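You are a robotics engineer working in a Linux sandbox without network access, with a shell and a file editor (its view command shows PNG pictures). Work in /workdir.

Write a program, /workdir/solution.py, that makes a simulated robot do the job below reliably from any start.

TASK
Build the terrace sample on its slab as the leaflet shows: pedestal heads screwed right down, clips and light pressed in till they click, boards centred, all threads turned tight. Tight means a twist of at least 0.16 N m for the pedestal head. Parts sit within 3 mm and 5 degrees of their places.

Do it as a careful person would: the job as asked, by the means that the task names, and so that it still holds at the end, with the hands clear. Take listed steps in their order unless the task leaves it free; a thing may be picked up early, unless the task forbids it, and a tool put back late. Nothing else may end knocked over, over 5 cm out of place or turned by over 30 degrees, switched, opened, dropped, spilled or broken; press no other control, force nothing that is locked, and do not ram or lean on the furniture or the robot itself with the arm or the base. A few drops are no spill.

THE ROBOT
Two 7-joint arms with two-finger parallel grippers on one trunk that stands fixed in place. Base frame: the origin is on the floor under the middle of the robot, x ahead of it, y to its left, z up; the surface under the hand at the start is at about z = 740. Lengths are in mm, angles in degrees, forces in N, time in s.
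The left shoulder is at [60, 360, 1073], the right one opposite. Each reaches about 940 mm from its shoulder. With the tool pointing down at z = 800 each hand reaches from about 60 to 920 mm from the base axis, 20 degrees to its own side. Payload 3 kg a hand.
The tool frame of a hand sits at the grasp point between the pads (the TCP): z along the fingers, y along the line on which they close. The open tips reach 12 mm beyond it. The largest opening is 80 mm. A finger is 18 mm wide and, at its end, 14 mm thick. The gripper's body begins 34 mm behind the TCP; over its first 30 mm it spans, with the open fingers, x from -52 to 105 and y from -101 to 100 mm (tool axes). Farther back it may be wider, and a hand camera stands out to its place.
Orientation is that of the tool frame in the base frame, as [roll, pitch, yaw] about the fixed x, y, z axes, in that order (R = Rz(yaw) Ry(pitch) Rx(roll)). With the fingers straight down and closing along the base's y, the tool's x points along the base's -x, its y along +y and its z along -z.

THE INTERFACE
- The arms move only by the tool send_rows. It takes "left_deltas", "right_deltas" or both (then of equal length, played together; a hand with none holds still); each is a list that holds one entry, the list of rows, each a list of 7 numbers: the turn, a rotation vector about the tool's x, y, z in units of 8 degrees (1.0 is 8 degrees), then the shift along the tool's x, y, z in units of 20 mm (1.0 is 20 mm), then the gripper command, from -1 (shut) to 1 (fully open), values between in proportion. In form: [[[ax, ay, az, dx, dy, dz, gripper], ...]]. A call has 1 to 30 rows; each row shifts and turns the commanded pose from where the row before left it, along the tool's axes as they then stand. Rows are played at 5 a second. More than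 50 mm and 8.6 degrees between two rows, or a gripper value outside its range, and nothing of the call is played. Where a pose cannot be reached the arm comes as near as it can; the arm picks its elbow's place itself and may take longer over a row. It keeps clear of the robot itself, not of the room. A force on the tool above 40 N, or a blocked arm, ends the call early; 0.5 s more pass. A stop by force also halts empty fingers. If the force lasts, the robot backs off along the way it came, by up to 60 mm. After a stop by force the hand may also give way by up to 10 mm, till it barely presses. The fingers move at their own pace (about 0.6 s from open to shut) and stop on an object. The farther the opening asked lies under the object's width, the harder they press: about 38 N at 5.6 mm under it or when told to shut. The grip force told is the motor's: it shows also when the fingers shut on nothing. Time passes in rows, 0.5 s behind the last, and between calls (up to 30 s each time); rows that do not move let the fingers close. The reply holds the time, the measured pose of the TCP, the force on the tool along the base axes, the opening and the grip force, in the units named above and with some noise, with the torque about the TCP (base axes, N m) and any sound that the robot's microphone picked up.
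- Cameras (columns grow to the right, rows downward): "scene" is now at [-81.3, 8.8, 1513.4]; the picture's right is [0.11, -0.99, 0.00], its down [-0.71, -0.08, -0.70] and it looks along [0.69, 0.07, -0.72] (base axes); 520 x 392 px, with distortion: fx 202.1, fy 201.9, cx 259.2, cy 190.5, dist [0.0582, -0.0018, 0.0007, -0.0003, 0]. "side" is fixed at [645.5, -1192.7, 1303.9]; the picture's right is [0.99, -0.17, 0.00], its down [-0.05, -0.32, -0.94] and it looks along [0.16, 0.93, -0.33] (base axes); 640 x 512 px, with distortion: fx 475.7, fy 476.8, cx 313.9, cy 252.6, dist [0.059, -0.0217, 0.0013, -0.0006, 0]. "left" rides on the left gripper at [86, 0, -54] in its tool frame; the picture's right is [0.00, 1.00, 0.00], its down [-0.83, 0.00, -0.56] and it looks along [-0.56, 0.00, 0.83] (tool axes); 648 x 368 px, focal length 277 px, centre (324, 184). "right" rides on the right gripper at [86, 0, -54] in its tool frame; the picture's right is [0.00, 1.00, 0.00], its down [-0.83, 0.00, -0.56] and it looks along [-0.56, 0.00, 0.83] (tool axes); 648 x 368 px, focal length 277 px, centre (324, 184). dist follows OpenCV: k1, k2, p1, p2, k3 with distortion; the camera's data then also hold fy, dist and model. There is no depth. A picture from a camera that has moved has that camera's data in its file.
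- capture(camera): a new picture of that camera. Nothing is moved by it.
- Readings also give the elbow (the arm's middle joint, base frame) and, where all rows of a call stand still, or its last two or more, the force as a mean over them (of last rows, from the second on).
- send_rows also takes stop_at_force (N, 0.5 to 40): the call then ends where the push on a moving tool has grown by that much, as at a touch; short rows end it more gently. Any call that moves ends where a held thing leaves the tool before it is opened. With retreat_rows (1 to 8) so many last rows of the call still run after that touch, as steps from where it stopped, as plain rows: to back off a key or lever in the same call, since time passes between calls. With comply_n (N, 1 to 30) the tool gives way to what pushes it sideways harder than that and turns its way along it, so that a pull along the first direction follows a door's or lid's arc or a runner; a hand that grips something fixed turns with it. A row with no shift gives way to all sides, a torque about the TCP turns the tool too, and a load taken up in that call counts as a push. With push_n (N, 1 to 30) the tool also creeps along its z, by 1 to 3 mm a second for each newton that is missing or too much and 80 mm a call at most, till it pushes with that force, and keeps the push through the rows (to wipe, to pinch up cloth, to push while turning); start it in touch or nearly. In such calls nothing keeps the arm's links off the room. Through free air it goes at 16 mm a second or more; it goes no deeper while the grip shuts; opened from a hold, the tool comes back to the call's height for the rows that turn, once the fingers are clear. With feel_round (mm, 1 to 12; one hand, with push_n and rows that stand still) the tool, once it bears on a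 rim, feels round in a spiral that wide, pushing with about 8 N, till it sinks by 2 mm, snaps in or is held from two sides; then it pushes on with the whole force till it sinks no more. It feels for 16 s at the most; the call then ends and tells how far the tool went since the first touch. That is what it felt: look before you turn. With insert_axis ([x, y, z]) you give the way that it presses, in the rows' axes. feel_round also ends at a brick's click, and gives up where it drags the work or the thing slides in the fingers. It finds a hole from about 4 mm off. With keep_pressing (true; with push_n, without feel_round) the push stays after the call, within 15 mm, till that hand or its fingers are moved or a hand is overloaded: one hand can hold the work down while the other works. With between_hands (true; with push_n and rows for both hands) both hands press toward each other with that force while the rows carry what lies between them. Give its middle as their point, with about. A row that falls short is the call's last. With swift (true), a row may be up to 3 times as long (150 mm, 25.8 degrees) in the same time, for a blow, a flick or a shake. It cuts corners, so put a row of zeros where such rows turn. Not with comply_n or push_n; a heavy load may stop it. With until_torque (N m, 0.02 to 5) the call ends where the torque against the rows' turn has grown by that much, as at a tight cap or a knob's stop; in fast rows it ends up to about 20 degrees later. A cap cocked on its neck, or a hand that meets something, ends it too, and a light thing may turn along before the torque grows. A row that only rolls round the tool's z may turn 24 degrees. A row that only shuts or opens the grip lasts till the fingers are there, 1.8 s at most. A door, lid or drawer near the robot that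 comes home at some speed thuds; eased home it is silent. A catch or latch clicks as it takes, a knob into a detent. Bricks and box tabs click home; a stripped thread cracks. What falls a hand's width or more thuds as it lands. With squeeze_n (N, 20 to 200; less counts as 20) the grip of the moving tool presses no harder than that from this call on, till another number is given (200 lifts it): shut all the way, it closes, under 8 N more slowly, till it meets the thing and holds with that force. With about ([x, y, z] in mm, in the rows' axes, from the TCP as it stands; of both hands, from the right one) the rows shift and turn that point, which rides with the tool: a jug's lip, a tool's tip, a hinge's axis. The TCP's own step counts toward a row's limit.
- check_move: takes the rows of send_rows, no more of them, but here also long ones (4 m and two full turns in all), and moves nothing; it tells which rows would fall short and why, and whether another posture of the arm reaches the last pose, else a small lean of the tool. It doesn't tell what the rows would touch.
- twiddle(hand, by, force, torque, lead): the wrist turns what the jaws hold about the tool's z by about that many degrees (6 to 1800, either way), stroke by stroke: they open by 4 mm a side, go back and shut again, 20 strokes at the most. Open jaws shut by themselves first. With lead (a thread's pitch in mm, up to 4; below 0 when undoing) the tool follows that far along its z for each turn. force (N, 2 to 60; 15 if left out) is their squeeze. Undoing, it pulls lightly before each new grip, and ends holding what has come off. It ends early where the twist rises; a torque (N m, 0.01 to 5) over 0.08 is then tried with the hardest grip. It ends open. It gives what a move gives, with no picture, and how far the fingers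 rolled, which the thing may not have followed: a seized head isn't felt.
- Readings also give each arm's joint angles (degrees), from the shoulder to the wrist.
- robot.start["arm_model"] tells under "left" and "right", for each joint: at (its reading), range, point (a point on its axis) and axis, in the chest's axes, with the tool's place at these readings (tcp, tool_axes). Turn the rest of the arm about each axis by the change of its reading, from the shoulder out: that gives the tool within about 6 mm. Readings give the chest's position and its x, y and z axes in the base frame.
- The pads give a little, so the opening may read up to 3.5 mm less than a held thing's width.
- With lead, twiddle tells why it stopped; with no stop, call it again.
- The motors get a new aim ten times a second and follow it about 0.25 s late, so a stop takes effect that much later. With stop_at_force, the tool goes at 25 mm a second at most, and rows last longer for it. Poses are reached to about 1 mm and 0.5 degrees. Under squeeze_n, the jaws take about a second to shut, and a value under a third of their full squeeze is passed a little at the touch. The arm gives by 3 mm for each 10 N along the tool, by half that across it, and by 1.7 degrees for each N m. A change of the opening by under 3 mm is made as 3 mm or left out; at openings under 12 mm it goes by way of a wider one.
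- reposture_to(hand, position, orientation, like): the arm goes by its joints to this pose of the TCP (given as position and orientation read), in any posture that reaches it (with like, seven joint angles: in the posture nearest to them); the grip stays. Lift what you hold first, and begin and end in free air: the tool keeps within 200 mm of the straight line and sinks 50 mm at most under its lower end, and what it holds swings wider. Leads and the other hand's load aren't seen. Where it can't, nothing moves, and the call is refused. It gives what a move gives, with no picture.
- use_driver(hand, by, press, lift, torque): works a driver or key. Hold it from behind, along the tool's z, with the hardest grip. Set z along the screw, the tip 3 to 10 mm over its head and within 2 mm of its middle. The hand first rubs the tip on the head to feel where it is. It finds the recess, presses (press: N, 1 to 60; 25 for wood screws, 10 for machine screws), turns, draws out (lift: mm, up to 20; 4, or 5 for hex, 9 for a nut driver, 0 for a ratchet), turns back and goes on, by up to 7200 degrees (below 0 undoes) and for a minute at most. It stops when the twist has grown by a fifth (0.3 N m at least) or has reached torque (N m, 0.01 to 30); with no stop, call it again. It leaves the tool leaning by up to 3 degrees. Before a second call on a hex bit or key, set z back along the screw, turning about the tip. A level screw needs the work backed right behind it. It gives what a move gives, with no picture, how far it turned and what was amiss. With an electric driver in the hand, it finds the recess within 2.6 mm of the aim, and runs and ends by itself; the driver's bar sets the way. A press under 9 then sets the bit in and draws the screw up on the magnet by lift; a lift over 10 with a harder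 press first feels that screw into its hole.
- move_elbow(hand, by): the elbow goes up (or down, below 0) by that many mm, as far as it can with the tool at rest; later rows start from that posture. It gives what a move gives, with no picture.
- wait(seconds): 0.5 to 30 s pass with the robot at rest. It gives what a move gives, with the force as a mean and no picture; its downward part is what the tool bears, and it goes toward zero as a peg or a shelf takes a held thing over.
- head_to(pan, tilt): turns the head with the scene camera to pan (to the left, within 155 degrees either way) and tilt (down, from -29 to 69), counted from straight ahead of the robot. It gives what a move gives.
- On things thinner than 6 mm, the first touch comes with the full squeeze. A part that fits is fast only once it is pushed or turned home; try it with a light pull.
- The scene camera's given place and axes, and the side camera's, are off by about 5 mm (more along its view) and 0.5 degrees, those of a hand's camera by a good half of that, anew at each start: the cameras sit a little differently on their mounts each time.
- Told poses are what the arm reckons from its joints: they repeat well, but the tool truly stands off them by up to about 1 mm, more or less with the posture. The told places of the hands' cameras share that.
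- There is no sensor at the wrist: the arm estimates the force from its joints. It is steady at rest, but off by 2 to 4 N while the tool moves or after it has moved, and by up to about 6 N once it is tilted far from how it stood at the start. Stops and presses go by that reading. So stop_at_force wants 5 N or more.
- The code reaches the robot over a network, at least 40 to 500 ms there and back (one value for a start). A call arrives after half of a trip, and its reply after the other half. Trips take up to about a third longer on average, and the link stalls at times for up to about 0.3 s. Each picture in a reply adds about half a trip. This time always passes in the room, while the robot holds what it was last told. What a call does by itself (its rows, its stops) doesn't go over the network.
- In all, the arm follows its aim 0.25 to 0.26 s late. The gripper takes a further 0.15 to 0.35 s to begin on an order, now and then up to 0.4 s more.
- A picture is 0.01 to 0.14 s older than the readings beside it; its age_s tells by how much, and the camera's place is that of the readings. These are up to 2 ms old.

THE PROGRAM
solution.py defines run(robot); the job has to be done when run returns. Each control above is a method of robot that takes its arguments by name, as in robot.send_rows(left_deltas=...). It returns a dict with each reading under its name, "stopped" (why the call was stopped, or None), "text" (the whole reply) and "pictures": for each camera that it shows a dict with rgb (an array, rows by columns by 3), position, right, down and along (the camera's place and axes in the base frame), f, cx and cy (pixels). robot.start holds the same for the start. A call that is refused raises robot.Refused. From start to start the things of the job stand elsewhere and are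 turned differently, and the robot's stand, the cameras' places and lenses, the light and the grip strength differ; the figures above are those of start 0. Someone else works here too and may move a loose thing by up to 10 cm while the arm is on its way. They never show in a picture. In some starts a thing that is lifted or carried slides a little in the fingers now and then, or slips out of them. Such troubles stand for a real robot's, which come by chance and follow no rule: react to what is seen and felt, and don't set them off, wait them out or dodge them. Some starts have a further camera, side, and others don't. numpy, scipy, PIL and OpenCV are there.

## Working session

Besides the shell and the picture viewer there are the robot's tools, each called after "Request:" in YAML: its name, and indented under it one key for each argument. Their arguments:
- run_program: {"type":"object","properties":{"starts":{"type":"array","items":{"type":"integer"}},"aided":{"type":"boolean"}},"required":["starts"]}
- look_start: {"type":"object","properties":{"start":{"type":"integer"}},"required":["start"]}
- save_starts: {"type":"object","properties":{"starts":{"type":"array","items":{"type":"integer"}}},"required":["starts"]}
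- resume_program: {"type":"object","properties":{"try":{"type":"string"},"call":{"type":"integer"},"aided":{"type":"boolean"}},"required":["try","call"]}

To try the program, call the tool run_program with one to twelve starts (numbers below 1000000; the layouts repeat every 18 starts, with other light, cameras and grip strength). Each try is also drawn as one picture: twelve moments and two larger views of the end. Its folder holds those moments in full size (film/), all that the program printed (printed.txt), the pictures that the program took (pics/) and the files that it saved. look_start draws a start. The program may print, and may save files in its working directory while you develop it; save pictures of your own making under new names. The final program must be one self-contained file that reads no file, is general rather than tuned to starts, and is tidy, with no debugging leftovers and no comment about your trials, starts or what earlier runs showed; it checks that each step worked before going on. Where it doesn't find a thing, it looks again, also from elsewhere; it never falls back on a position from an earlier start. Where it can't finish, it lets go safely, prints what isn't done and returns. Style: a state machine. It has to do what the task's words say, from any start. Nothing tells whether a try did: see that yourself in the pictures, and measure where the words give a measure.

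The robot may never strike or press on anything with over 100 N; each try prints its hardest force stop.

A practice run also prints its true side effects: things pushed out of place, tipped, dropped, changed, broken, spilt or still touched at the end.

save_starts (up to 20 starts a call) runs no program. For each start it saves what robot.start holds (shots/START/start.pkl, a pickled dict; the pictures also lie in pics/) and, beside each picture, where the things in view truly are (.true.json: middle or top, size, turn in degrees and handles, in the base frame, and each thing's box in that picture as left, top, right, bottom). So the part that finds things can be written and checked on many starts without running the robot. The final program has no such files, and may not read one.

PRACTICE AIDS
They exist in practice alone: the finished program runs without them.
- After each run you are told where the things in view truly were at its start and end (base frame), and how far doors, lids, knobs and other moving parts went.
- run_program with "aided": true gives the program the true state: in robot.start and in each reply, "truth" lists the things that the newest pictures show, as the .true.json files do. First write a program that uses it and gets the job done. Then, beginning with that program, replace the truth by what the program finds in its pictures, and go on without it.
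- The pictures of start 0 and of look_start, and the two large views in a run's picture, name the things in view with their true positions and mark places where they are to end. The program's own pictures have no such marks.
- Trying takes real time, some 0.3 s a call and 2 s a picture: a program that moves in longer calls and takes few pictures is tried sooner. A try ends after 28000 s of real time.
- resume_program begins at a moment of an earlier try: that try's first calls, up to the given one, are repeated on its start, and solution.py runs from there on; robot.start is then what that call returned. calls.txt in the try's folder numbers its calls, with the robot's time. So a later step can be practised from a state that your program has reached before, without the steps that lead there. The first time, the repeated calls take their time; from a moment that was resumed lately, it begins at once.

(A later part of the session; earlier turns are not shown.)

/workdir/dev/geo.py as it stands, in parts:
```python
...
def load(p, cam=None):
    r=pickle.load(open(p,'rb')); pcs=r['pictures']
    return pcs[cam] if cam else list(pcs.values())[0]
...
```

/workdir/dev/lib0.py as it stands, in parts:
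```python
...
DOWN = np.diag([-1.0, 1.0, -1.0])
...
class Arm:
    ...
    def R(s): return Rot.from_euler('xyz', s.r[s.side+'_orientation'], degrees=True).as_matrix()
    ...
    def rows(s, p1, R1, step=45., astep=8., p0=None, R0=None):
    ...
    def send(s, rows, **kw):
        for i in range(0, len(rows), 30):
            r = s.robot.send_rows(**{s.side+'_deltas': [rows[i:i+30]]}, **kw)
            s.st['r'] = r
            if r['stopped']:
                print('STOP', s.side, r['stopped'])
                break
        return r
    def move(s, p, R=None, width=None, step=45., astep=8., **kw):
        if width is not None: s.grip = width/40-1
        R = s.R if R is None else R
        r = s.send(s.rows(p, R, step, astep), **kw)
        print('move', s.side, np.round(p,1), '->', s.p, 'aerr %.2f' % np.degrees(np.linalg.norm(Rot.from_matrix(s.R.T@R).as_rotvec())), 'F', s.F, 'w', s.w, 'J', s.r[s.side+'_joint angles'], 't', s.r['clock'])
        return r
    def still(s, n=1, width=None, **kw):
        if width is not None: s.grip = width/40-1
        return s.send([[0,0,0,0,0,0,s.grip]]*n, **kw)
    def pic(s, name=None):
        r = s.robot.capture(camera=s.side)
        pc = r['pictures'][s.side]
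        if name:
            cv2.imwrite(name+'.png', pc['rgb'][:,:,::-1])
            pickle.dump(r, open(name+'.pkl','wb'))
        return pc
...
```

```bash
cd /workdir && python3 - <<'E'
import pickle, numpy as np
from scipy.spatial.transform import Rotation as Rot
np.set_printoptions(precision=2,suppress=True,linewidth=200)
for i in range(18):
    s=pickle.load(open(f'shots/{i}/start.pkl','rb'))
    o=[]
    for h in('left','right'):
        p=s['pictures'][h]; R=Rot.from_euler('xyz',s[h+'_orientation'],degrees=True).as_matrix()
        o+= [np.array(s[h+'_position']).round(0), np.round(s[h+'_orientation']), (R.T@(p['position']-s[h+'_position'])).round(1), p['f'],p['cx'],p['cy'],p.get('dist'),p['rgb'].shape[:2]]
    print(i,*o,list(s['pictures']),s['chest position'])
E
python3 -c "
import cv2,numpy as np
a=cv2.imread('runs/003_start0/clip_a.png')[::-1,::-1][100:300,290:600]
b=cv2.imread('runs/003_start0/stud_a.png')[::-1,::-1][0:200,100:410]
cv2.imwrite('tmp/v.png',cv2.resize(np.hstack([a,b]),None,fx=3,fy=3,interpolation=cv2.INTER_NEAREST))"
```

```text
0 [ 644.  198. 1024.] [-180.    0.  180.] [ 85.8  -0.  -53.9] 277.1 324.0 184.0 None (368, 648) [ 535. -246. 1056.] [-180.    0. -180.] [ 86.2  -0.8 -54.5] 277.1 324.0 184.0 None (368, 648) ['scene', 'right', 'left', 'side'] [0.1, -0.1, 1072.9]
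1 [ 659.  156. 1057.] [180.   0. 180.] [ 86.5  -0.4 -53.7] 277.1 324.0 184.0 None (368, 648) [ 595. -321. 1046.] [-180.    0. -180.] [ 85.7  -0.7 -54.9] 277.1 324.0 184.0 None (368, 648) ['scene', 'right', 'left', 'side'] [-0.3, -0.1, 1073.0]
2 [ 589.  213. 1082.] [-180.    0. -180.] [ 86.2   0.2 -53.7] 277.1 324.0 184.0 None (368, 648) [ 580. -382. 1057.] [180.   0. 180.] [ 86.   -0.6 -54.3] 277.1 324.0 184.0 None (368, 648) ['scene', 'right', 'left', 'side'] [0.0, -0.1, 1073.0]
3 [ 670.  139. 1091.] [180.   0. 180.] [ 86.1  -0.4 -53.6] 277.1 324.0 184.0 None (368, 648) [ 486. -306. 1008.] [-180.    0.  180.] [ 85.9  -1.1 -54.7] 277.1 324.0 184.0 None (368, 648) ['scene', 'right', 'left', 'side'] [0.0, -0.0, 1073.2]
4 [ 604.  232. 1088.] [-180.   -0. -180.] [ 86.4  -0.2 -53.7] 277.1 324.0 184.0 None (368, 648) [ 467. -291. 1019.] [180.   0. 180.] [ 85.9  -0.8 -54.6] 277.1 324.0 184.0 None (368, 648) ['scene', 'right', 'left', 'side'] [-0.0, 0.1, 1073.1]
5 [ 552.  220. 1017.] [-180.   -0.  180.] [ 86.2  -0.1 -53.9] 277.1 324.0 184.0 None (368, 648) [ 511. -252. 1091.] [-180.    0.  180.] [ 85.9  -0.9 -54.6] 277.1 324.0 184.0 None (368, 648) ['scene', 'right', 'left', 'side'] [-0.1, 0.3, 1073.0]
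6 [ 578.  156. 1070.] [-180.    0.  180.] [ 86.2  -0.1 -53.8] 277.1 324.0 184.0 None (368, 648) [ 543. -273. 1052.] [180.   0. 180.] [ 85.7  -1.1 -54.5] 277.1 324.0 184.0 None (368, 648) ['scene', 'right', 'left', 'side'] [-0.1, 0.1, 1073.1]
7 [ 617.  125. 1075.] [180.   0. 180.] [ 86.   -0.1 -53.6] 277.1 324.0 184.0 None (368, 648) [ 539. -261. 1035.] [-180.    0. -180.] [ 86.1  -1.  -54.6] 277.1 324.0 184.0 None (368, 648) ['scene', 'right', 'left', 'side'] [-0.0, 0.0, 1072.8]
8 [ 621.  258. 1057.] [-180.    0.  180.] [ 86.2   0.1 -53.5] 277.1 324.0 184.0 None (368, 648) [ 488. -252. 1004.] [ 180.    0. -180.] [ 85.8  -1.  -54.3] 277.1 324.0 184.0 None (368, 648) ['scene', 'right', 'left', 'side'] [0.1, -0.0, 1073.0]
9 [ 549.  140. 1067.] [-180.    0.  180.] [ 86.3  -0.4 -53.8] 277.1 324.0 184.0 None (368, 648) [ 537. -251. 1019.] [180.  -0. 180.] [ 86.   -1.  -54.8] 277.1 324.0 184.0 None (368, 648) ['scene', 'right', 'left', 'side'] [0.1, 0.1, 1073.0]
10 [ 490.  196. 1049.] [-180.    0.  180.] [ 87.   -0.2 -53.3] 277.1 324.0 184.0 None (368, 648) [ 502. -316. 1001.] [180.   0. 180.] [ 85.8  -0.9 -54.2] 277.1 324.0 184.0 None (368, 648) ['scene', 'right', 'left', 'side'] [-0.0, 0.1, 1072.8]
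11 [680. 156. 989.] [-180.    0.  180.] [ 85.9   0.2 -53.6] 277.1 324.0 184.0 None (368, 648) [ 479. -303. 1013.] [180.   0. 180.] [ 85.8  -1.1 -54.7] 277.1 324.0 184.0 None (368, 648) ['scene', 'right', 'left', 'side'] [0.0, -0.0, 1073.0]
12 [ 545.  193. 1086.] [180.   0. 180.] [ 86.   -0.1 -53.9] 277.1 324.0 184.0 None (368, 648) [ 550. -292. 1010.] [ 180.    0. -180.] [ 85.8  -1.2 -55. ] 277.1 324.0 184.0 None (368, 648) ['scene', 'right', 'left', 'side'] [0.1, -0.1, 1073.3]
13 [ 512.  166. 1070.] [-180.    0.  180.] [ 85.9  -0.3 -53.8] 277.1 324.0 184.0 None (368, 648) [ 599. -288.  990.] [-180.    0.  180.] [ 85.9  -0.8 -54.5] 277.1 324.0 184.0 None (368, 648) ['scene', 'right', 'left', 'side'] [0.1, -0.0, 1073.2]
14 [ 567.  134. 1005.] [ 180.    0. -180.] [ 86.3   0.1 -54.1] 277.1 324.0 184.0 None (368, 648) [ 547. -276. 1006.] [-180.    0.  180.] [ 86.3  -1.3 -54.6] 277.1 324.0 184.0 None (368, 648) ['scene', 'right', 'left', 'side'] [-0.0, -0.1, 1072.8]
15 [ 509.  196. 1068.] [-180.    0.  180.] [ 86.5  -0.2 -53.6] 277.1 324.0 184.0 None (368, 648) [ 529. -285. 1050.] [ 180.    0. -180.] [ 85.7  -1.1 -54.8] 277.1 324.0 184.0 None (368, 648) ['scene', 'right', 'left', 'side'] [0.2, 0.0, 1072.7]
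16 [ 515.  152. 1053.] [ 180.   -0. -180.] [ 86.6  -0.2 -53.8] 277.1 324.0 184.0 None (368, 648) [ 452. -269. 1031.] [ 180.    0. -180.] [ 85.9  -0.8 -54.8] 277.1 324.0 184.0 None (368, 648) ['scene', 'right', 'left', 'side'] [-0.1, 0.1, 1073.1]
17 [ 562.  114. 1019.] [-180.    0. -180.] [ 86.1  -0.1 -53.9] 277.1 324.0 184.0 None (368, 648) [ 454. -321.  996.] [-180.    0.  180.] [ 86.   -1.1 -54.6] 277.1 324.0 184.0 None (368, 648) ['scene', 'right', 'left', 'side'] [-0.2, 0.2, 1072.8]
```

View /workdir/tmp/v.png

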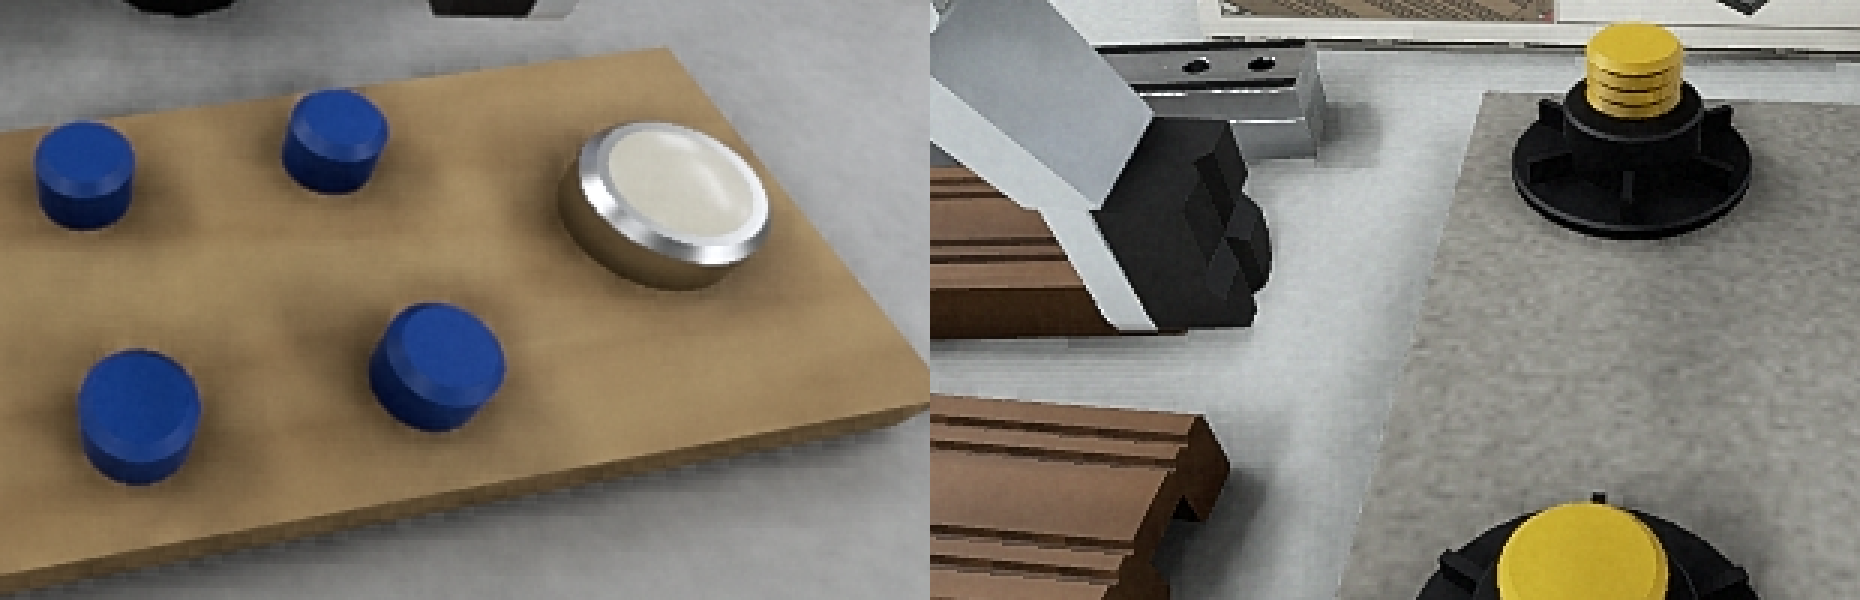

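```bash
cd /workdir && python3 - <<'E'
import pickle, numpy as np, re, glob, json
from scipy.spatial.transform import Rotation as Rot
np.set_printoptions(precision=2,suppress=True,linewidth=200)
lines=[l for l in open('runs/003_start0/printed.txt') if l.startswith('move')]
calls=[l.split() for l in open('runs/003_start0/calls.txt')]
k=-1
for c in calls:
    if c[3]=='send_rows': k+=1
    else:
        f=glob.glob(f'runs/003_start0/pics/{int(c[0]):03d}_*.json')[0]; p=json.load(open(f))
        pos=np.array([float(x) for x in re.search(r'-> \[(.*?)\]',lines[k]).group(1).split()])
        C=np.array([p['right'],p['down'],p['along']]).T
        M=np.array([[0,1,0],[-0.8277,0,-0.5613],[-0.5613,0,0.8277]]).T
        R=C@M.T
        print(f[-14:],pos,R.T@(np.array(p['position'])-pos),p['age_s'])
E
```

```text
/003_left.json [ 896.5   80.1 1002. ] [ 86.12  -0.21 -53.89] 0.124
/005_left.json [ 896.6   79.9 1002.2] [ 86.19  -0.12 -53.97] 0.118Traceback (most recent call last):
  File "<stdin>", line 10, in <module>
IndexError: list index out of range
```

```bash
cd /workdir && ls runs/003_start0/pics | tr '\n' ' ' | cut -c1-600; python3 - <<'E'
import pickle, numpy as np, re, glob, json
np.set_printoptions(precision=2,suppress=True,linewidth=200)
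lines=[l for l in open('runs/003_start0/printed.txt') if l.startswith('move')]
P=np.array([[float(x) for x in re.search(r'-> \[(.*?)\]',l).group(1).split()] for l in lines])
for f in sorted(glob.glob('runs/003_start0/*.pkl')):
    p=list(pickle.load(open(f,'rb'))['pictures'].values())[0]
    C=np.array([p['right'],p['down'],p['along']]).T
    M=np.array([[0,1,0],[-0.8277,0,-0.5613],[-0.5613,0,0.8277]]).T
    R=C@M.T
    d=(p['position']-P)@R
    k=np.argmin(np.linalg.norm(d-[86,0,-54],axis=1))
    print(f[16:].ljust(16),P[k],d[k],p['age_s'])
E
```

```text
000_left.json 000_left.png 000_right.json 000_right.png 000_scene.json 000_scene.png 000_side.json 000_side.png 003_left.json 003_left.png 005_left.json 005_left.png 008_left.json 008_left.png 010_left.json 010_left.png 012_left.json 012_left.png 014_left.json 014_left.png 017_left.json 017_left.png 019_left.json 019_left.png 023_left.json 023_left.png 025_left.json 025_left.png 027_left.json 027_left.png 032_left.json 032_left.png 034_left.json 034_left.png 037_left.json 037_left.png 042_left.json 042_left.png 044_left.json 044_left.png 048_right.json 048_right.png 050_right.json 050_right.pn
boardD_a.pkl     [762.5 384.1 846.9] [ 86.26   0.78 -54.47] 0.109
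boardR_a.pkl     [672.8 362.1 848.1] [ 85.99  -0.09 -54.3 ] 0.119
board_end.pkl    [587.6 512.1 823. ] [ 87.33  -0.82 -53.73] 0.125
board_end2.pkl   [772.  536.3 822.5] [ 86.     0.14 -53.18] 0.113
clip_a.pkl       [ 605.9 -190.9  821.2] [ 85.82   0.01 -55.01] 0.103
clip_b.pkl       [ 567.2 -190.   821.9] [ 86.    -0.1  -54.46] 0.121
head_a.pkl       [ 693.5 -173.2  857.4] [ 86.33  -0.66 -53.91] 0.122
head_b.pkl       [ 650.5 -172.4  849.5] [ 85.75  -1.55 -55.04] 0.11
joistL_a.pkl     [841.1 347.6 851.1] [ 85.89  -0.08 -54.23] 0.127
joistR_a.pkl     [ 860.  -252.5  860.3] [ 85.88  -0.84 -54.51] 0.111
joist_end.pkl    [843.  478.4 822.3] [ 86.49  -0.08 -53.9 ] 0.101
leaf0.pkl        [ 896.5   80.1 1002. ] [ 86.12  -0.21 -53.89] 0.124
leaf1.pkl        [ 896.6   79.9 1002.2] [ 86.19  -0.12 -53.97] 0.118
leaf2.pkl        [ 896.3   79.  1001.5] [ 86.17  -0.04 -53.79] 0.11
leaf3.pkl        [897.2  79.6 999.1] [ 86.23   0.2  -53.76] 0.104
leaf4.pkl        [905.4 100.  989.5] [ 86.18  -0.42 -54.23] 0.106
leaf5.pkl        [935.2 229.9 859. ] [ 86.07   0.83 -53.94] 0.124
leaf6.pkl        [932.6 208.6 858.8] [ 86.3   -0.2  -53.57] 0.116
leaf7.pkl        [931.4 202.  859. ] [ 86.19   0.1  -53.81] 0.111
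light_a.pkl      [ 617.9 -299.7  823.1] [ 85.93  -0.98 -54.51] 0.129
light_b.pkl      [ 576.  -299.7  821.2] [ 86.07  -1.05 -53.97] 0.123
pad_a.pkl        [ 722.1 -339.3  810.7] [ 85.7   -1.63 -53.91] 0.109
pad_b.pkl        [ 682.6 -341.1  809.2] [ 86.    -0.93 -54.61] 0.126
stud_a.pkl       [641.7 144.9 850.4] [ 86.26  -0.5  -53.54] 0.114
stud_b.pkl       [598.5 146.  845.1] [ 86.17  -0.24 -53.92] 0.129
```

```bash
cd /workdir && cat > dev/e3.py <<'E'
def show(A, tag):
    r=A.r; print(tag, 't',r['clock'], A.p, r[A.side+'_orientation'], 'F',A.F, 'T', r[A.side+'_wrist_torque'], 'w', A.w, r[A.side+'_grasp_force'], {k:v for k,v in r.items() if not k.startswith(('left','right','chest','head','text','pictures','clock','truth')) and v})
def run(robot):
    st = {'r': robot.start}
    L, R = Arm(robot,'left',st), Arm(robot,'right',st)
    def wait(s): st['r']=robot.wait(seconds=s)
    L.move([560,400,1050], DOWN)
    R.move([650,-50,950], DOWN); show(R,'a')
    for i in range(3): wait(0.5); show(R,'wait')
    for i in range(3): R.send([[0,0,0,0.05,0,0,1]]); show(R,'x-1')
    wait(0.5); show(R,'wait')
    for i in range(2): R.still(1); show(R,'still')
    R.move([715,60,850], DOWN, width=0); R.still(3); show(R,'closed'); R.pic('closed')
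    R.move([690,40,790], DOWN)
    R.move([690,40,755], DOWN, step=3, stop_at_force=6); show(R,'touch'); print(R.r['text'])
    for i in range(2): wait(0.5); show(R,'wait')
    R.still(2); show(R,'still')
    R.send([[0,0,0,0,0,0.05,-1]]); show(R,'z+1')
    R.send([[0,0,0,0,0,0.05,-1]]); show(R,'z+1')
    R.send([[0,0,0,0,0,-0.5,-1]]); show(R,'z-10')
    R.move([690,-15,790], DOWN); R.move([690,-15,780], DOWN); show(R,'pre')
    for i in range(12):
        R.send([[0,0,0,0.1,0,0,-1]]*5); show(R,'push')
        if R.r['stopped']: break
    R.move(R.p+[5,0,0]); R.move(R.p+[0,0,150])
    print(robot.check_move(right_deltas=[R.rows([850,-20,800],DOWN)])['text'])
    R.move([650,-250,1000], DOWN, width=80)
    robot.capture(camera='side')
E
cat dev/lib0.py dev/e3.py > solution.py
```

```text
(no output)
```

Request:
run_program:
  starts: [0]
  aided: true

```text
start 0: the program ran to its end; ended at 50 s after 41 calls; force stops 0; side effects: none; picture: runs/004_start0/film.png
truly, at the start (base frame, mm): pedestal slab middle [715.0, 60.0, 766.0], turned -94.0 degrees; joist pad middle [710.0, -286.0, 744.0], turned -82.0 degrees; joist pad middle [723.0, -404.0, 744.0], turned -89.0 degrees; joist pad middle [784.0, -301.0, 744.0], turned -86.0 degrees; joist pad middle [799.0, -400.0, 744.0], turned -116.0 degrees; aluminium joist middle [851.0, 347.0, 752.0], turned 4.0 degrees; aluminium joist middle [894.0, -253.0, 752.0], turned 15.0 degrees; reeded teak board middle [589.0, 362.0, 750.0], turned -90.0 degrees; drilled teak board middle [772.0, 385.0, 750.0], turned -88.0 degrees; reeded teak board middle [682.0, 361.0, 750.0], turned -96.0 degrees; pedestal head middle [705.0, -135.0, 766.0], turned -83.0 degrees; pedestal head middle [703.0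, -211.0, 766.0], turned -85.0 degrees; pedestal head middle [791.0, -139.0, 766.0], turned -85.0 degrees; pedestal head middle [785.0, -213.0, 766.0], turned -90.0 degrees; board clip middle [563.0, -150.0, 754.0], turned -80.0 degrees; board clip middle [571.0, -197.0, 754.0], turned -80.0 degrees
truly, at the end (base frame, mm): pedestal slab middle [653.0, 48.0, 766.0], turned -107.0 degrees; joist pad middle [710.0, -286.0, 744.0], turned -82.0 degrees; joist pad middle [723.0, -404.0, 744.0], turned -89.0 degrees; joist pad middle [784.0, -301.0, 744.0], turned -86.0 degrees; joist pad middle [799.0, -400.0, 744.0], turned -116.0 degrees; aluminium joist middle [851.0, 347.0, 752.0], turned 4.0 degrees; aluminium joist middle [894.0, -253.0, 752.0], turned 15.0 degrees; reeded teak board middle [589.0, 362.0, 750.0], turned -90.0 degrees; drilled teak board middle [772.0, 385.0, 750.0], turned -88.0 degrees; reeded teak board middle [682.0, 361.0, 750.0], turned -96.0 degrees; pedestal head middle [705.0, -135.0, 766.0], turned -83.0 degrees; pedestal head middle [703.0, -211.0, 766.0], turned -85.0 degrees; pedestal head middle [791.0, -139.0, 766.0], turned -85.0 degrees; pedestal head middle [785.0, -213.0, 766.0], turned -90.0 degrees; board clip middle [563.0, -150.0, 754.0], turned -80.0 degrees; board clip middle [571.0, -197.0, 754.0], turned -80.0 degrees
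 0.5] T [0.27, -0.17, 0.13] w 0.0 24.3 {}
z+1 t 23.4 [690.4  39.7 767.3] [179.9, -0.2, -179.8] F [-2.  -1.7  2.8] T [0.24, -0.17, 0.12] w 0.0 24.2 {}
z-10 t 24.2 [689.7  39.3 774.8] [179.8, -0.2, -179.8] F [ 0.6 -0.4  0.8] T [0.22, 0.0, -0.02] w 0.0 24.1 {}
move right [690 -15 790] -> [690.5 -14.6 790.5] aerr 0.35 F [-1.8 -0.9  0.5] w 0.0 J [21.6, 51.8, 8.9, 82.6, -9.2, 46.4, 33.3] t 25.4
move right [690 -15 780] -> [689.9 -15.1 779.9] aerr 0.52 F [-1.5 -1.4 -1.1] w 0.0 J [22.3, 52.7, 8.1, 82.8, -9.7, 45.0, 34.3] t 26.2
pre t 26.2 [689.9 -15.1 779.9] [-179.7, 0.3, 179.7] F [-1.5 -1.4 -1.1] T [0.17, -0.04, 0.15] w 0.0 24.1 {}
push t 27.8 [680.  -15.1 780.4] [-179.7, 0.3, 179.8] F [-1.5  0.1 -0.9] T [0.01, -0.24, 0.05] w 0.0 24.3 {}
push t 29.4 [670.  -15.1 780.4] [-179.7, 0.3, 179.8] F [-0.4  0.1  0.5] T [0.01, -0.07, 0.05] w 0.0 24.3 {}
push t 31.1 [660.3 -15.  779.6] [-179.7, 0.3, 179.8] F [-0.3 -0.2  1.2] T [0.15, -0.16, 0.15] w 0.0 24.7 {}
push t 32.7 [650.6 -15.  779.8] [-179.7, 0.4, 179.7] F [ 1.2 -1.  -0.9] T [0.01, -0.2, 0.19] w 0.0 23.9 {}
push t 34.3 [644.5 -15.1 782.1] [-179.9, 0.7, 179.7] F [11.8  0.7 -0.7] T [0.27, -0.07, -0.01] w 0.0 24.3 {}
push t 35.9 [636.1 -15.2 783.5] [180.0, 0.9, 179.6] F [11.8 -0.8  1.1] T [0.3, -0.15, 0.05] w 0.0 24.3 {}
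push t 37.5 [625.7 -15.5 783.9] [180.0, 0.9, 179.5] F [14.5  0.5  4.1] T [0.03, -0.1, 0.06] w 0.0 23.8 {}
push t 39.1 [616.4 -15.3 783.3] [180.0, 1.0, 179.6] F [13.6 -0.8  1. ] T [0.28, -0.3, 0.08] w 0.0 24.4 {}
push t 40.7 [605.6 -15.1 783.1] [-179.9, 0.9, 179.5] F [10.7 -0.8  3.1] T [0.3, -0.3, -0.11] w 0.0 24.2 {}
push t 42.4 [595.9 -15.  783. ] [-179.9, 0.9, 179.5] F [14.2  0.6  0.3] T [0.08, -0.19, 0.01] w 0.0 24.5 {}
push t 44.0 [586.4 -15.1 782.6] [-179.9, 0.9, 179.6] F [12.4 -0.8  0.6] T [0.07, -0.28, -0.08] w 0.0 24.3 {}
push t 45.6 [574.9 -15.3 782.2] [-179.9, 0.8, 179.3] F [12.6 -1.3  0.9] T [0.24, -0.2, -0.17] w 0.0 23.9 {}
move right [579.9 -15.3 782.2] -> [574.9 -14.  779.2] aerr 0.65 F [-1.2  0.3  2.1] w 0.0 J [25.6, 38.7, 8.2, 110.0, -10.5, 31.9, 41.3] t 46.4
move right [574.9 -14.  929.2] -> [576.2 -14.6 930.2] aerr 0.30 F [-1.7 -0.1  0.4] w 0.0 J [23.3, 22.2, 11.3, 110.5, -6.0, 47.8, 38.0] t 47.8
right hand would fall short: row 6, 7 (row 6: the arm is stretched; short by 22.0 mm and 0.0 degrees; no clear posture reaches the last pose from here)
move right [ 650 -250 1000] -> [ 649.8 -249.8  999.9] aerr 0.14 F [-1.8 -0.5  1. ] w 80.0 J [6.5, 12.9, 4.3, 112.6, -1.2, 54.3, 11.3] t 49.7
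```

```bash
cd /workdir && cat $(ls -d runs/* | tail -1)/printed.txt | grep -v -E '^(left_|chest|head|right_(j|e))' | cut -c1-330
```

```text
move left [ 560  400 1050] -> [ 560.  401. 1051.] aerr 0.10 F [1.1 0.5 1.1] w 80.0 J [-0.7, -6.5, -3.9, 129.2, -0.4, 57.2, -4.3] t 1.8
move right [650 -50 950] -> [649.9 -49.9 950.2] aerr 0.14 F [ 0.   0.7 -2. ] w 80.0 J [18.1, 28.0, 11.1, 98.1, -6.4, 54.7, 31.7] t 3.6
a t 3.6 [649.9 -49.9 950.2] [-179.9, -0.1, -180.0] F [ 0.   0.7 -2. ] T [-0.07, -0.13, 0.23] w 80.0 0.0 {}
wait t 4.7 [649.7 -49.8 949.9] [-180.0, 0.0, -180.0] F [-0.1  0.  -0.2] T [-0.02, -0.11, 0.2] w 80.0 0.1 {}
wait t 5.8 [649.7 -49.8 949.9] [-180.0, 0.0, -180.0] F [-0.1  0.  -0.4] T [-0.03, -0.12, 0.2] w 80.0 0.1 {}
wait t 6.9 [649.7 -49.8 949.9] [-180.0, 0.0, -180.0] F [-0.1  0.1 -0.3] T [-0.03, -0.11, 0.2] w 80.0 0.0 {}
x-1 t 7.7 [648.8 -49.8 949.8] [-180.0, 0.0, -180.0] F [-0.4 -1.  -0.8] T [0.15, -0.08, 0.11] w 80.0 0.1 {}
x-1 t 8.5 [647.7 -49.9 950. ] [-180.0, 0.0, -180.0] F [-0.7 -0.6 -0.7] T [0.08, -0.16, 0.06] w 80.0 0.1 {}
x-1 t 9.3 [646.7 -50.4 949.8] [-180.0, 0.0, -180.0] F [-1.9 -0.5  0.3] T [0.22, -0.22, 0.12] w 80.0 0.1 {}
wait t 10.4 [646.7 -50.4 949.8] [-180.0, 0.0, -180.0] F [-1.9 -0.5  0.3] T [0.22, -0.23, 0.11] w 80.0 0.0 {}
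still t 11.2 [646.7 -50.5 949.8] [-180.0, 0.0, -180.0] F [-2.  -0.6  0.3] T [0.22, -0.23, 0.12] w 80.0 0.2 {}
still t 12.1 [646.7 -50.5 949.8] [-180.0, 0.0, -180.0] F [-1.9 -0.6  0.4] T [0.23, -0.22, 0.12] w 80.0 0.1 {}
move right [715  60 850] -> [714.8  59.6 850.9] aerr 0.22 F [ 0.2 -1.6  0.1] w 0.0 J [27.2, 59.2, 9.3, 59.2, -9.3, 62.4, 36.5] t 13.5
closed t 14.7 [714.9  60.8 850. ] [-179.9, 0.1, 179.9] F [-1.2  0.4 -0.5] T [-0.01, -0.3, 0.25] w 0.0 24.1 {}
move right [690  40 790] -> [690.   39.9 790.3] aerr 0.25 F [-1.1  0.1  0.2] w 0.0 J [26.1, 57.0, 8.8, 72.9, -9.8, 50.7, 37.3] t 15.9
STOP right stopped in row 10 (right hand): the force on the tool changed by as much as was asked; the commanded pose now lies on the row's line, as far along as the tool got
move right [690  40 755] -> [690.4  39.7 767.3] aerr 0.30 F [-0.7 -0.5 -1.4] w 0.0 J [26.1, 59.9, 8.8, 71.1, -9.7, 49.8, 36.6] t 18.6
touch t 18.6 [690.4  39.7 767.3] [179.9, -0.2, -179.8] F [-0.7 -0.5 -1.4] T [0.29, -0.18, 0.15] w 0.0 24.4 {'stopped': "stopped in row 10 (right hand): the force on the tool changed by as much as was asked; the commanded pose now lies on the row's line, as far along as the tool got", 'stopped in row 10 (right hand)': "the force 
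clock: 18.6
right_position: [690.4, 39.7, 767.3]
right_orientation: [179.9, -0.2, -179.8]
right_force: [-0.7, -0.5, -1.4]
right_wrist_torque: [0.29, -0.18, 0.15]
right_width: 0.0
right_grasp_force: 24.4
right joints allow a turn about the tool's z of: [100.0, -260.0]
stopped in row 10 (right hand): the force on the tool changed by as much as was asked; the commanded pose now lies on the row's line, as far along as the tool got
wait t 19.7 [690.4  39.7 767.3] [179.8, -0.3, -179.8] F [-0.5 -0.5 -1.3] T [0.29, -0.16, 0.15] w 0.0 24.4 {}
wait t 20.8 [690.4  39.6 767.3] [179.8, -0.3, -179.8] F [-0.6 -0.6 -1.4] T [0.29, -0.16, 0.15] w 0.0 23.8 {}
still t 21.8 [690.4  39.6 767.3] [179.8, -0.3, -179.8] F [-0.6 -0.8 -1.7] T [0.31, -0.17, 0.15] w 0.0 24.3 {}
z+1 t 22.6 [690.4  39.7 767.3] [179.9, -0.2, -179.8] F [-1.2 -1.   0.5] T [0.27, -0.17, 0.13] w 0.0 24.3 {}
z+1 t 23.4 [690.4  39.7 767.3] [179.9, -0.2, -179.8] F [-2.  -1.7  2.8] T [0.24, -0.17, 0.12] w 0.0 24.2 {}
z-10 t 24.2 [689.7  39.3 774.8] [179.8, -0.2, -179.8] F [ 0.6 -0.4  0.8] T [0.22, 0.0, -0.02] w 0.0 24.1 {}
move right [690 -15 790] -> [690.5 -14.6 790.5] aerr 0.35 F [-1.8 -0.9  0.5] w 0.0 J [21.6, 51.8, 8.9, 82.6, -9.2, 46.4, 33.3] t 25.4
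move right [690 -15 780] -> [689.9 -15.1 779.9] aerr 0.52 F [-1.5 -1.4 -1.1] w 0.0 J [22.3, 52.7, 8.1, 82.8, -9.7, 45.0, 34.3] t 26.2
pre t 26.2 [689.9 -15.1 779.9] [-179.7, 0.3, 179.7] F [-1.5 -1.4 -1.1] T [0.17, -0.04, 0.15] w 0.0 24.1 {}
push t 27.8 [680.  -15.1 780.4] [-179.7, 0.3, 179.8] F [-1.5  0.1 -0.9] T [0.01, -0.24, 0.05] w 0.0 24.3 {}
push t 29.4 [670.  -15.1 780.4] [-179.7, 0.3, 179.8] F [-0.4  0.1  0.5] T [0.01, -0.07, 0.05] w 0.0 24.3 {}
push t 31.1 [660.3 -15.  779.6] [-179.7, 0.3, 179.8] F [-0.3 -0.2  1.2] T [0.15, -0.16, 0.15] w 0.0 24.7 {}
push t 32.7 [650.6 -15.  779.8] [-179.7, 0.4, 179.7] F [ 1.2 -1.  -0.9] T [0.01, -0.2, 0.19] w 0.0 23.9 {}
push t 34.3 [644.5 -15.1 782.1] [-179.9, 0.7, 179.7] F [11.8  0.7 -0.7] T [0.27, -0.07, -0.01] w 0.0 24.3 {}
push t 35.9 [636.1 -15.2 783.5] [180.0, 0.9, 179.6] F [11.8 -0.8  1.1] T [0.3, -0.15, 0.05] w 0.0 24.3 {}
push t 37.5 [625.7 -15.5 783.9] [180.0, 0.9, 179.5] F [14.5  0.5  4.1] T [0.03, -0.1, 0.06] w 0.0 23.8 {}
push t 39.1 [616.4 -15.3 783.3] [180.0, 1.0, 179.6] F [13.6 -0.8  1. ] T [0.28, -0.3, 0.08] w 0.0 24.4 {}
push t 40.7 [605.6 -15.1 783.1] [-179.9, 0.9, 179.5] F [10.7 -0.8  3.1] T [0.3, -0.3, -0.11] w 0.0 24.2 {}
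push t 42.4 [595.9 -15.  783. ] [-179.9, 0.9, 179.5] F [14.2  0.6  0.3] T [0.08, -0.19, 0.01] w 0.0 24.5 {}
push t 44.0 [586.4 -15.1 782.6] [-179.9, 0.9, 179.6] F [12.4 -0.8  0.6] T [0.07, -0.28, -0.08] w 0.0 24.3 {}
push t 45.6 [574.9 -15.3 782.2] [-179.9, 0.8, 179.3] F [12.6 -1.3  0.9] T [0.24, -0.2, -0.17] w 0.0 23.9 {}
move right [579.9 -15.3 782.2] -> [574.9 -14.  779.2] aerr 0.65 F [-1.2  0.3  2.1] w 0.0 J [25.6, 38.7, 8.2, 110.0, -10.5, 31.9, 41.3] t 46.4
move right [574.9 -14.  929.2] -> [576.2 -14.6 930.2] aerr 0.30 F [-1.7 -0.1  0.4] w 0.0 J [23.3, 22.2, 11.3, 110.5, -6.0, 47.8, 38.0] t 47.8
right hand would fall short: row 6, 7 (row 6: the arm is stretched; short by 22.0 mm and 0.0 degrees; no clear posture reaches the last pose from here)
move right [ 650 -250 1000] -> [ 649.8 -249.8  999.9] aerr 0.14 F [-1.8 -0.5  1. ] w 80.0 J [6.5, 12.9, 4.3, 112.6, -1.2, 54.3, 11.3] t 49.7
```

```bash
cd /workdir && cat > dev/lib1.py <<'E'
import numpy as np, cv2, pickle, time
from scipy.spatial.transform import Rotation as Rot
np.set_printoptions(precision=1, suppress=True, linewidth=200)
DOWN = np.diag([-1.0, 1.0, -1.0])
def Rz(a): return Rot.from_euler('z', a, degrees=True).as_matrix()
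def Ry(a): return Rot.from_euler('y', a, degrees=True).as_matrix()
def Rx(a): return Rot.from_euler('x', a, degrees=True).as_matrix()

class Arm:
    def __init__(s, robot, side, st):
        s.robot, s.side, s.st = robot, side, st
        s.grip = st['r'][side+'_width']/40-1
        s.sync()
    def sync(s): s.cp, s.cR = s.p, s.R
    @property
    def r(s): return s.st['r']
    @property
    def p(s): return np.array(s.r[s.side+'_position'], float)
    @property
    def R(s): return Rot.from_euler('xyz', s.r[s.side+'_orientation'], degrees=True).as_matrix()
    @property
    def F(s): return np.array(s.r[s.side+'_force'], float)
    @property
    def w(s): return s.r[s.side+'_width']
    def show(s, tag):
        r=s.r; print(tag, 't',r['clock'], s.p, r[s.side+'_orientation'], 'F',s.F, 'T', r[s.side+'_wrist_torque'], 'w', s.w, r[s.side+'_grasp_force'], 'J7', r[s.side+'_joint angles'][6],
            [l for l in r['text'].split('\n') if not l.startswith(('left_','right_','chest','head p','clock','left joints','right joints'))] or '')
    def rows(s, p1, R1, step=45., astep=8.):
        p0, R0 = s.cp, s.cR
        p1 = np.array(p1, float)
        rv = Rot.from_matrix(R0.T @ R1).as_rotvec(degrees=True)
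        n = max(1, int(np.ceil(max(np.linalg.norm(p1-p0)/step, np.linalg.norm(rv)/astep))))
        out = []; R = R0
        for i in range(n):
            d = R.T @ (p1-p0)/n
            out.append([*(rv/n/8), *(d/20), s.grip])
            R = R @ Rot.from_rotvec(rv/n, degrees=True).as_matrix()
        return [[float(x) for x in r] for r in out]
    def send(s, rows, **kw):
        for i in range(0, len(rows), 30):
            r = s.robot.send_rows(**{s.side+'_deltas': [rows[i:i+30]]}, **kw)
            s.st['r'] = r
            for row in rows[i:i+30]:
                s.cp = s.cp + s.cR @ (np.array(row[3:6])*20); s.cR = s.cR @ Rot.from_rotvec(np.array(row[:3])*8, degrees=True).as_matrix()
            if r['stopped'] or 'push_n' in kw or 'comply_n' in kw or 'short' in r['text']:
                s.sync()
            if r['stopped']: break
        return r
    def move(s, p, R=None, width=None, step=45., astep=8., rest=0, quiet=False, **kw):
        if width is not None: s.grip = width/40-1
        R = s.cR if R is None else R
        r = s.send(s.rows(p, R, step, astep)+[[0,0,0,0,0,0,s.grip]]*rest, **kw)
        if not quiet or r['stopped']: s.show(f'move {s.side} {np.array(p,float)}')
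        return r
    def still(s, n=1, width=None, **kw):
        if width is not None: s.grip = width/40-1
        return s.send([[0,0,0,0,0,0,s.grip]]*n, **kw)
    def wait(s, t=0.5): s.st['r'] = s.robot.wait(seconds=t)
    def pic(s, name=None):
        r = s.robot.capture(camera=s.side)
        pc = r['pictures'][s.side]
        if name:
            cv2.imwrite(name+'.png', pc['rgb'][:,:,::-1])
            r['readings'] = {k:v for k,v in s.r.items() if k!='pictures'}
            pickle.dump(r, open(name+'.pkl','wb'))
        return pc
    def look(s, target, dist, R, name=None):
        cam = np.array(target, float) - dist * R @ np.array([-0.5613,0,0.8277])
        s.move(cam - R @ np.array([86,0,-54.]), R, rest=3)
        return s.pic(name)
def truth(robot, name):
    return [t for t in robot.start['truth'] if name in t['name']]
E
cat > dev/e4.py <<'E'
def run(robot):
    st = {'r': robot.start}
    L, R = Arm(robot,'left',st), Arm(robot,'right',st)
    c = np.array(truth(robot,'slab')[0]['centre']); c[2]=770
    t0=time.time()
    for A,B,sg in ((L,R,1),(R,L,-1)):
        B.move([450,-sg*420,1050], DOWN)
        k=0
        for yaw,lean,d,dx in [(0,0,330,0),(0,0,200,-30),(0,15,230,-20),(0,-15,230,-20),(50,0,230,-30),(-50,0,230,-30),(-sg*90,0,230,-30),(0,0,150,-80)]:
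            A.look(c+[dx,sg*30,0], d, Rz(yaw)@Ry(lean)@DOWN, f'{A.side}{k}'); k+=1
        A.move([600,sg*200,1000], DOWN)
    print('real', time.time()-t0)
    if c[0]==715:
        R.move([560,-130,1000], DOWN, rest=3); R.pic('rr')
        L.move([560,250,1050], Rz(-90)@DOWN)
        L.move([540,130,1090], Rz(-90)@Ry(-45)@DOWN, rest=3); L.pic('grip_side')
        R.move([560,-130,1000], Rz(90)@DOWN, rest=3); L.pic('grip_back')
        R.move([560,-130,1000], Rz(45)@DOWN, rest=3); L.pic('grip_obl')
        R.move([560,-130,1000], Rz(90)@DOWN, width=0, rest=5); L.pic('grip_back_closed')
E
cat dev/lib1.py dev/e4.py > solution.py
```

```text
(no output)
```

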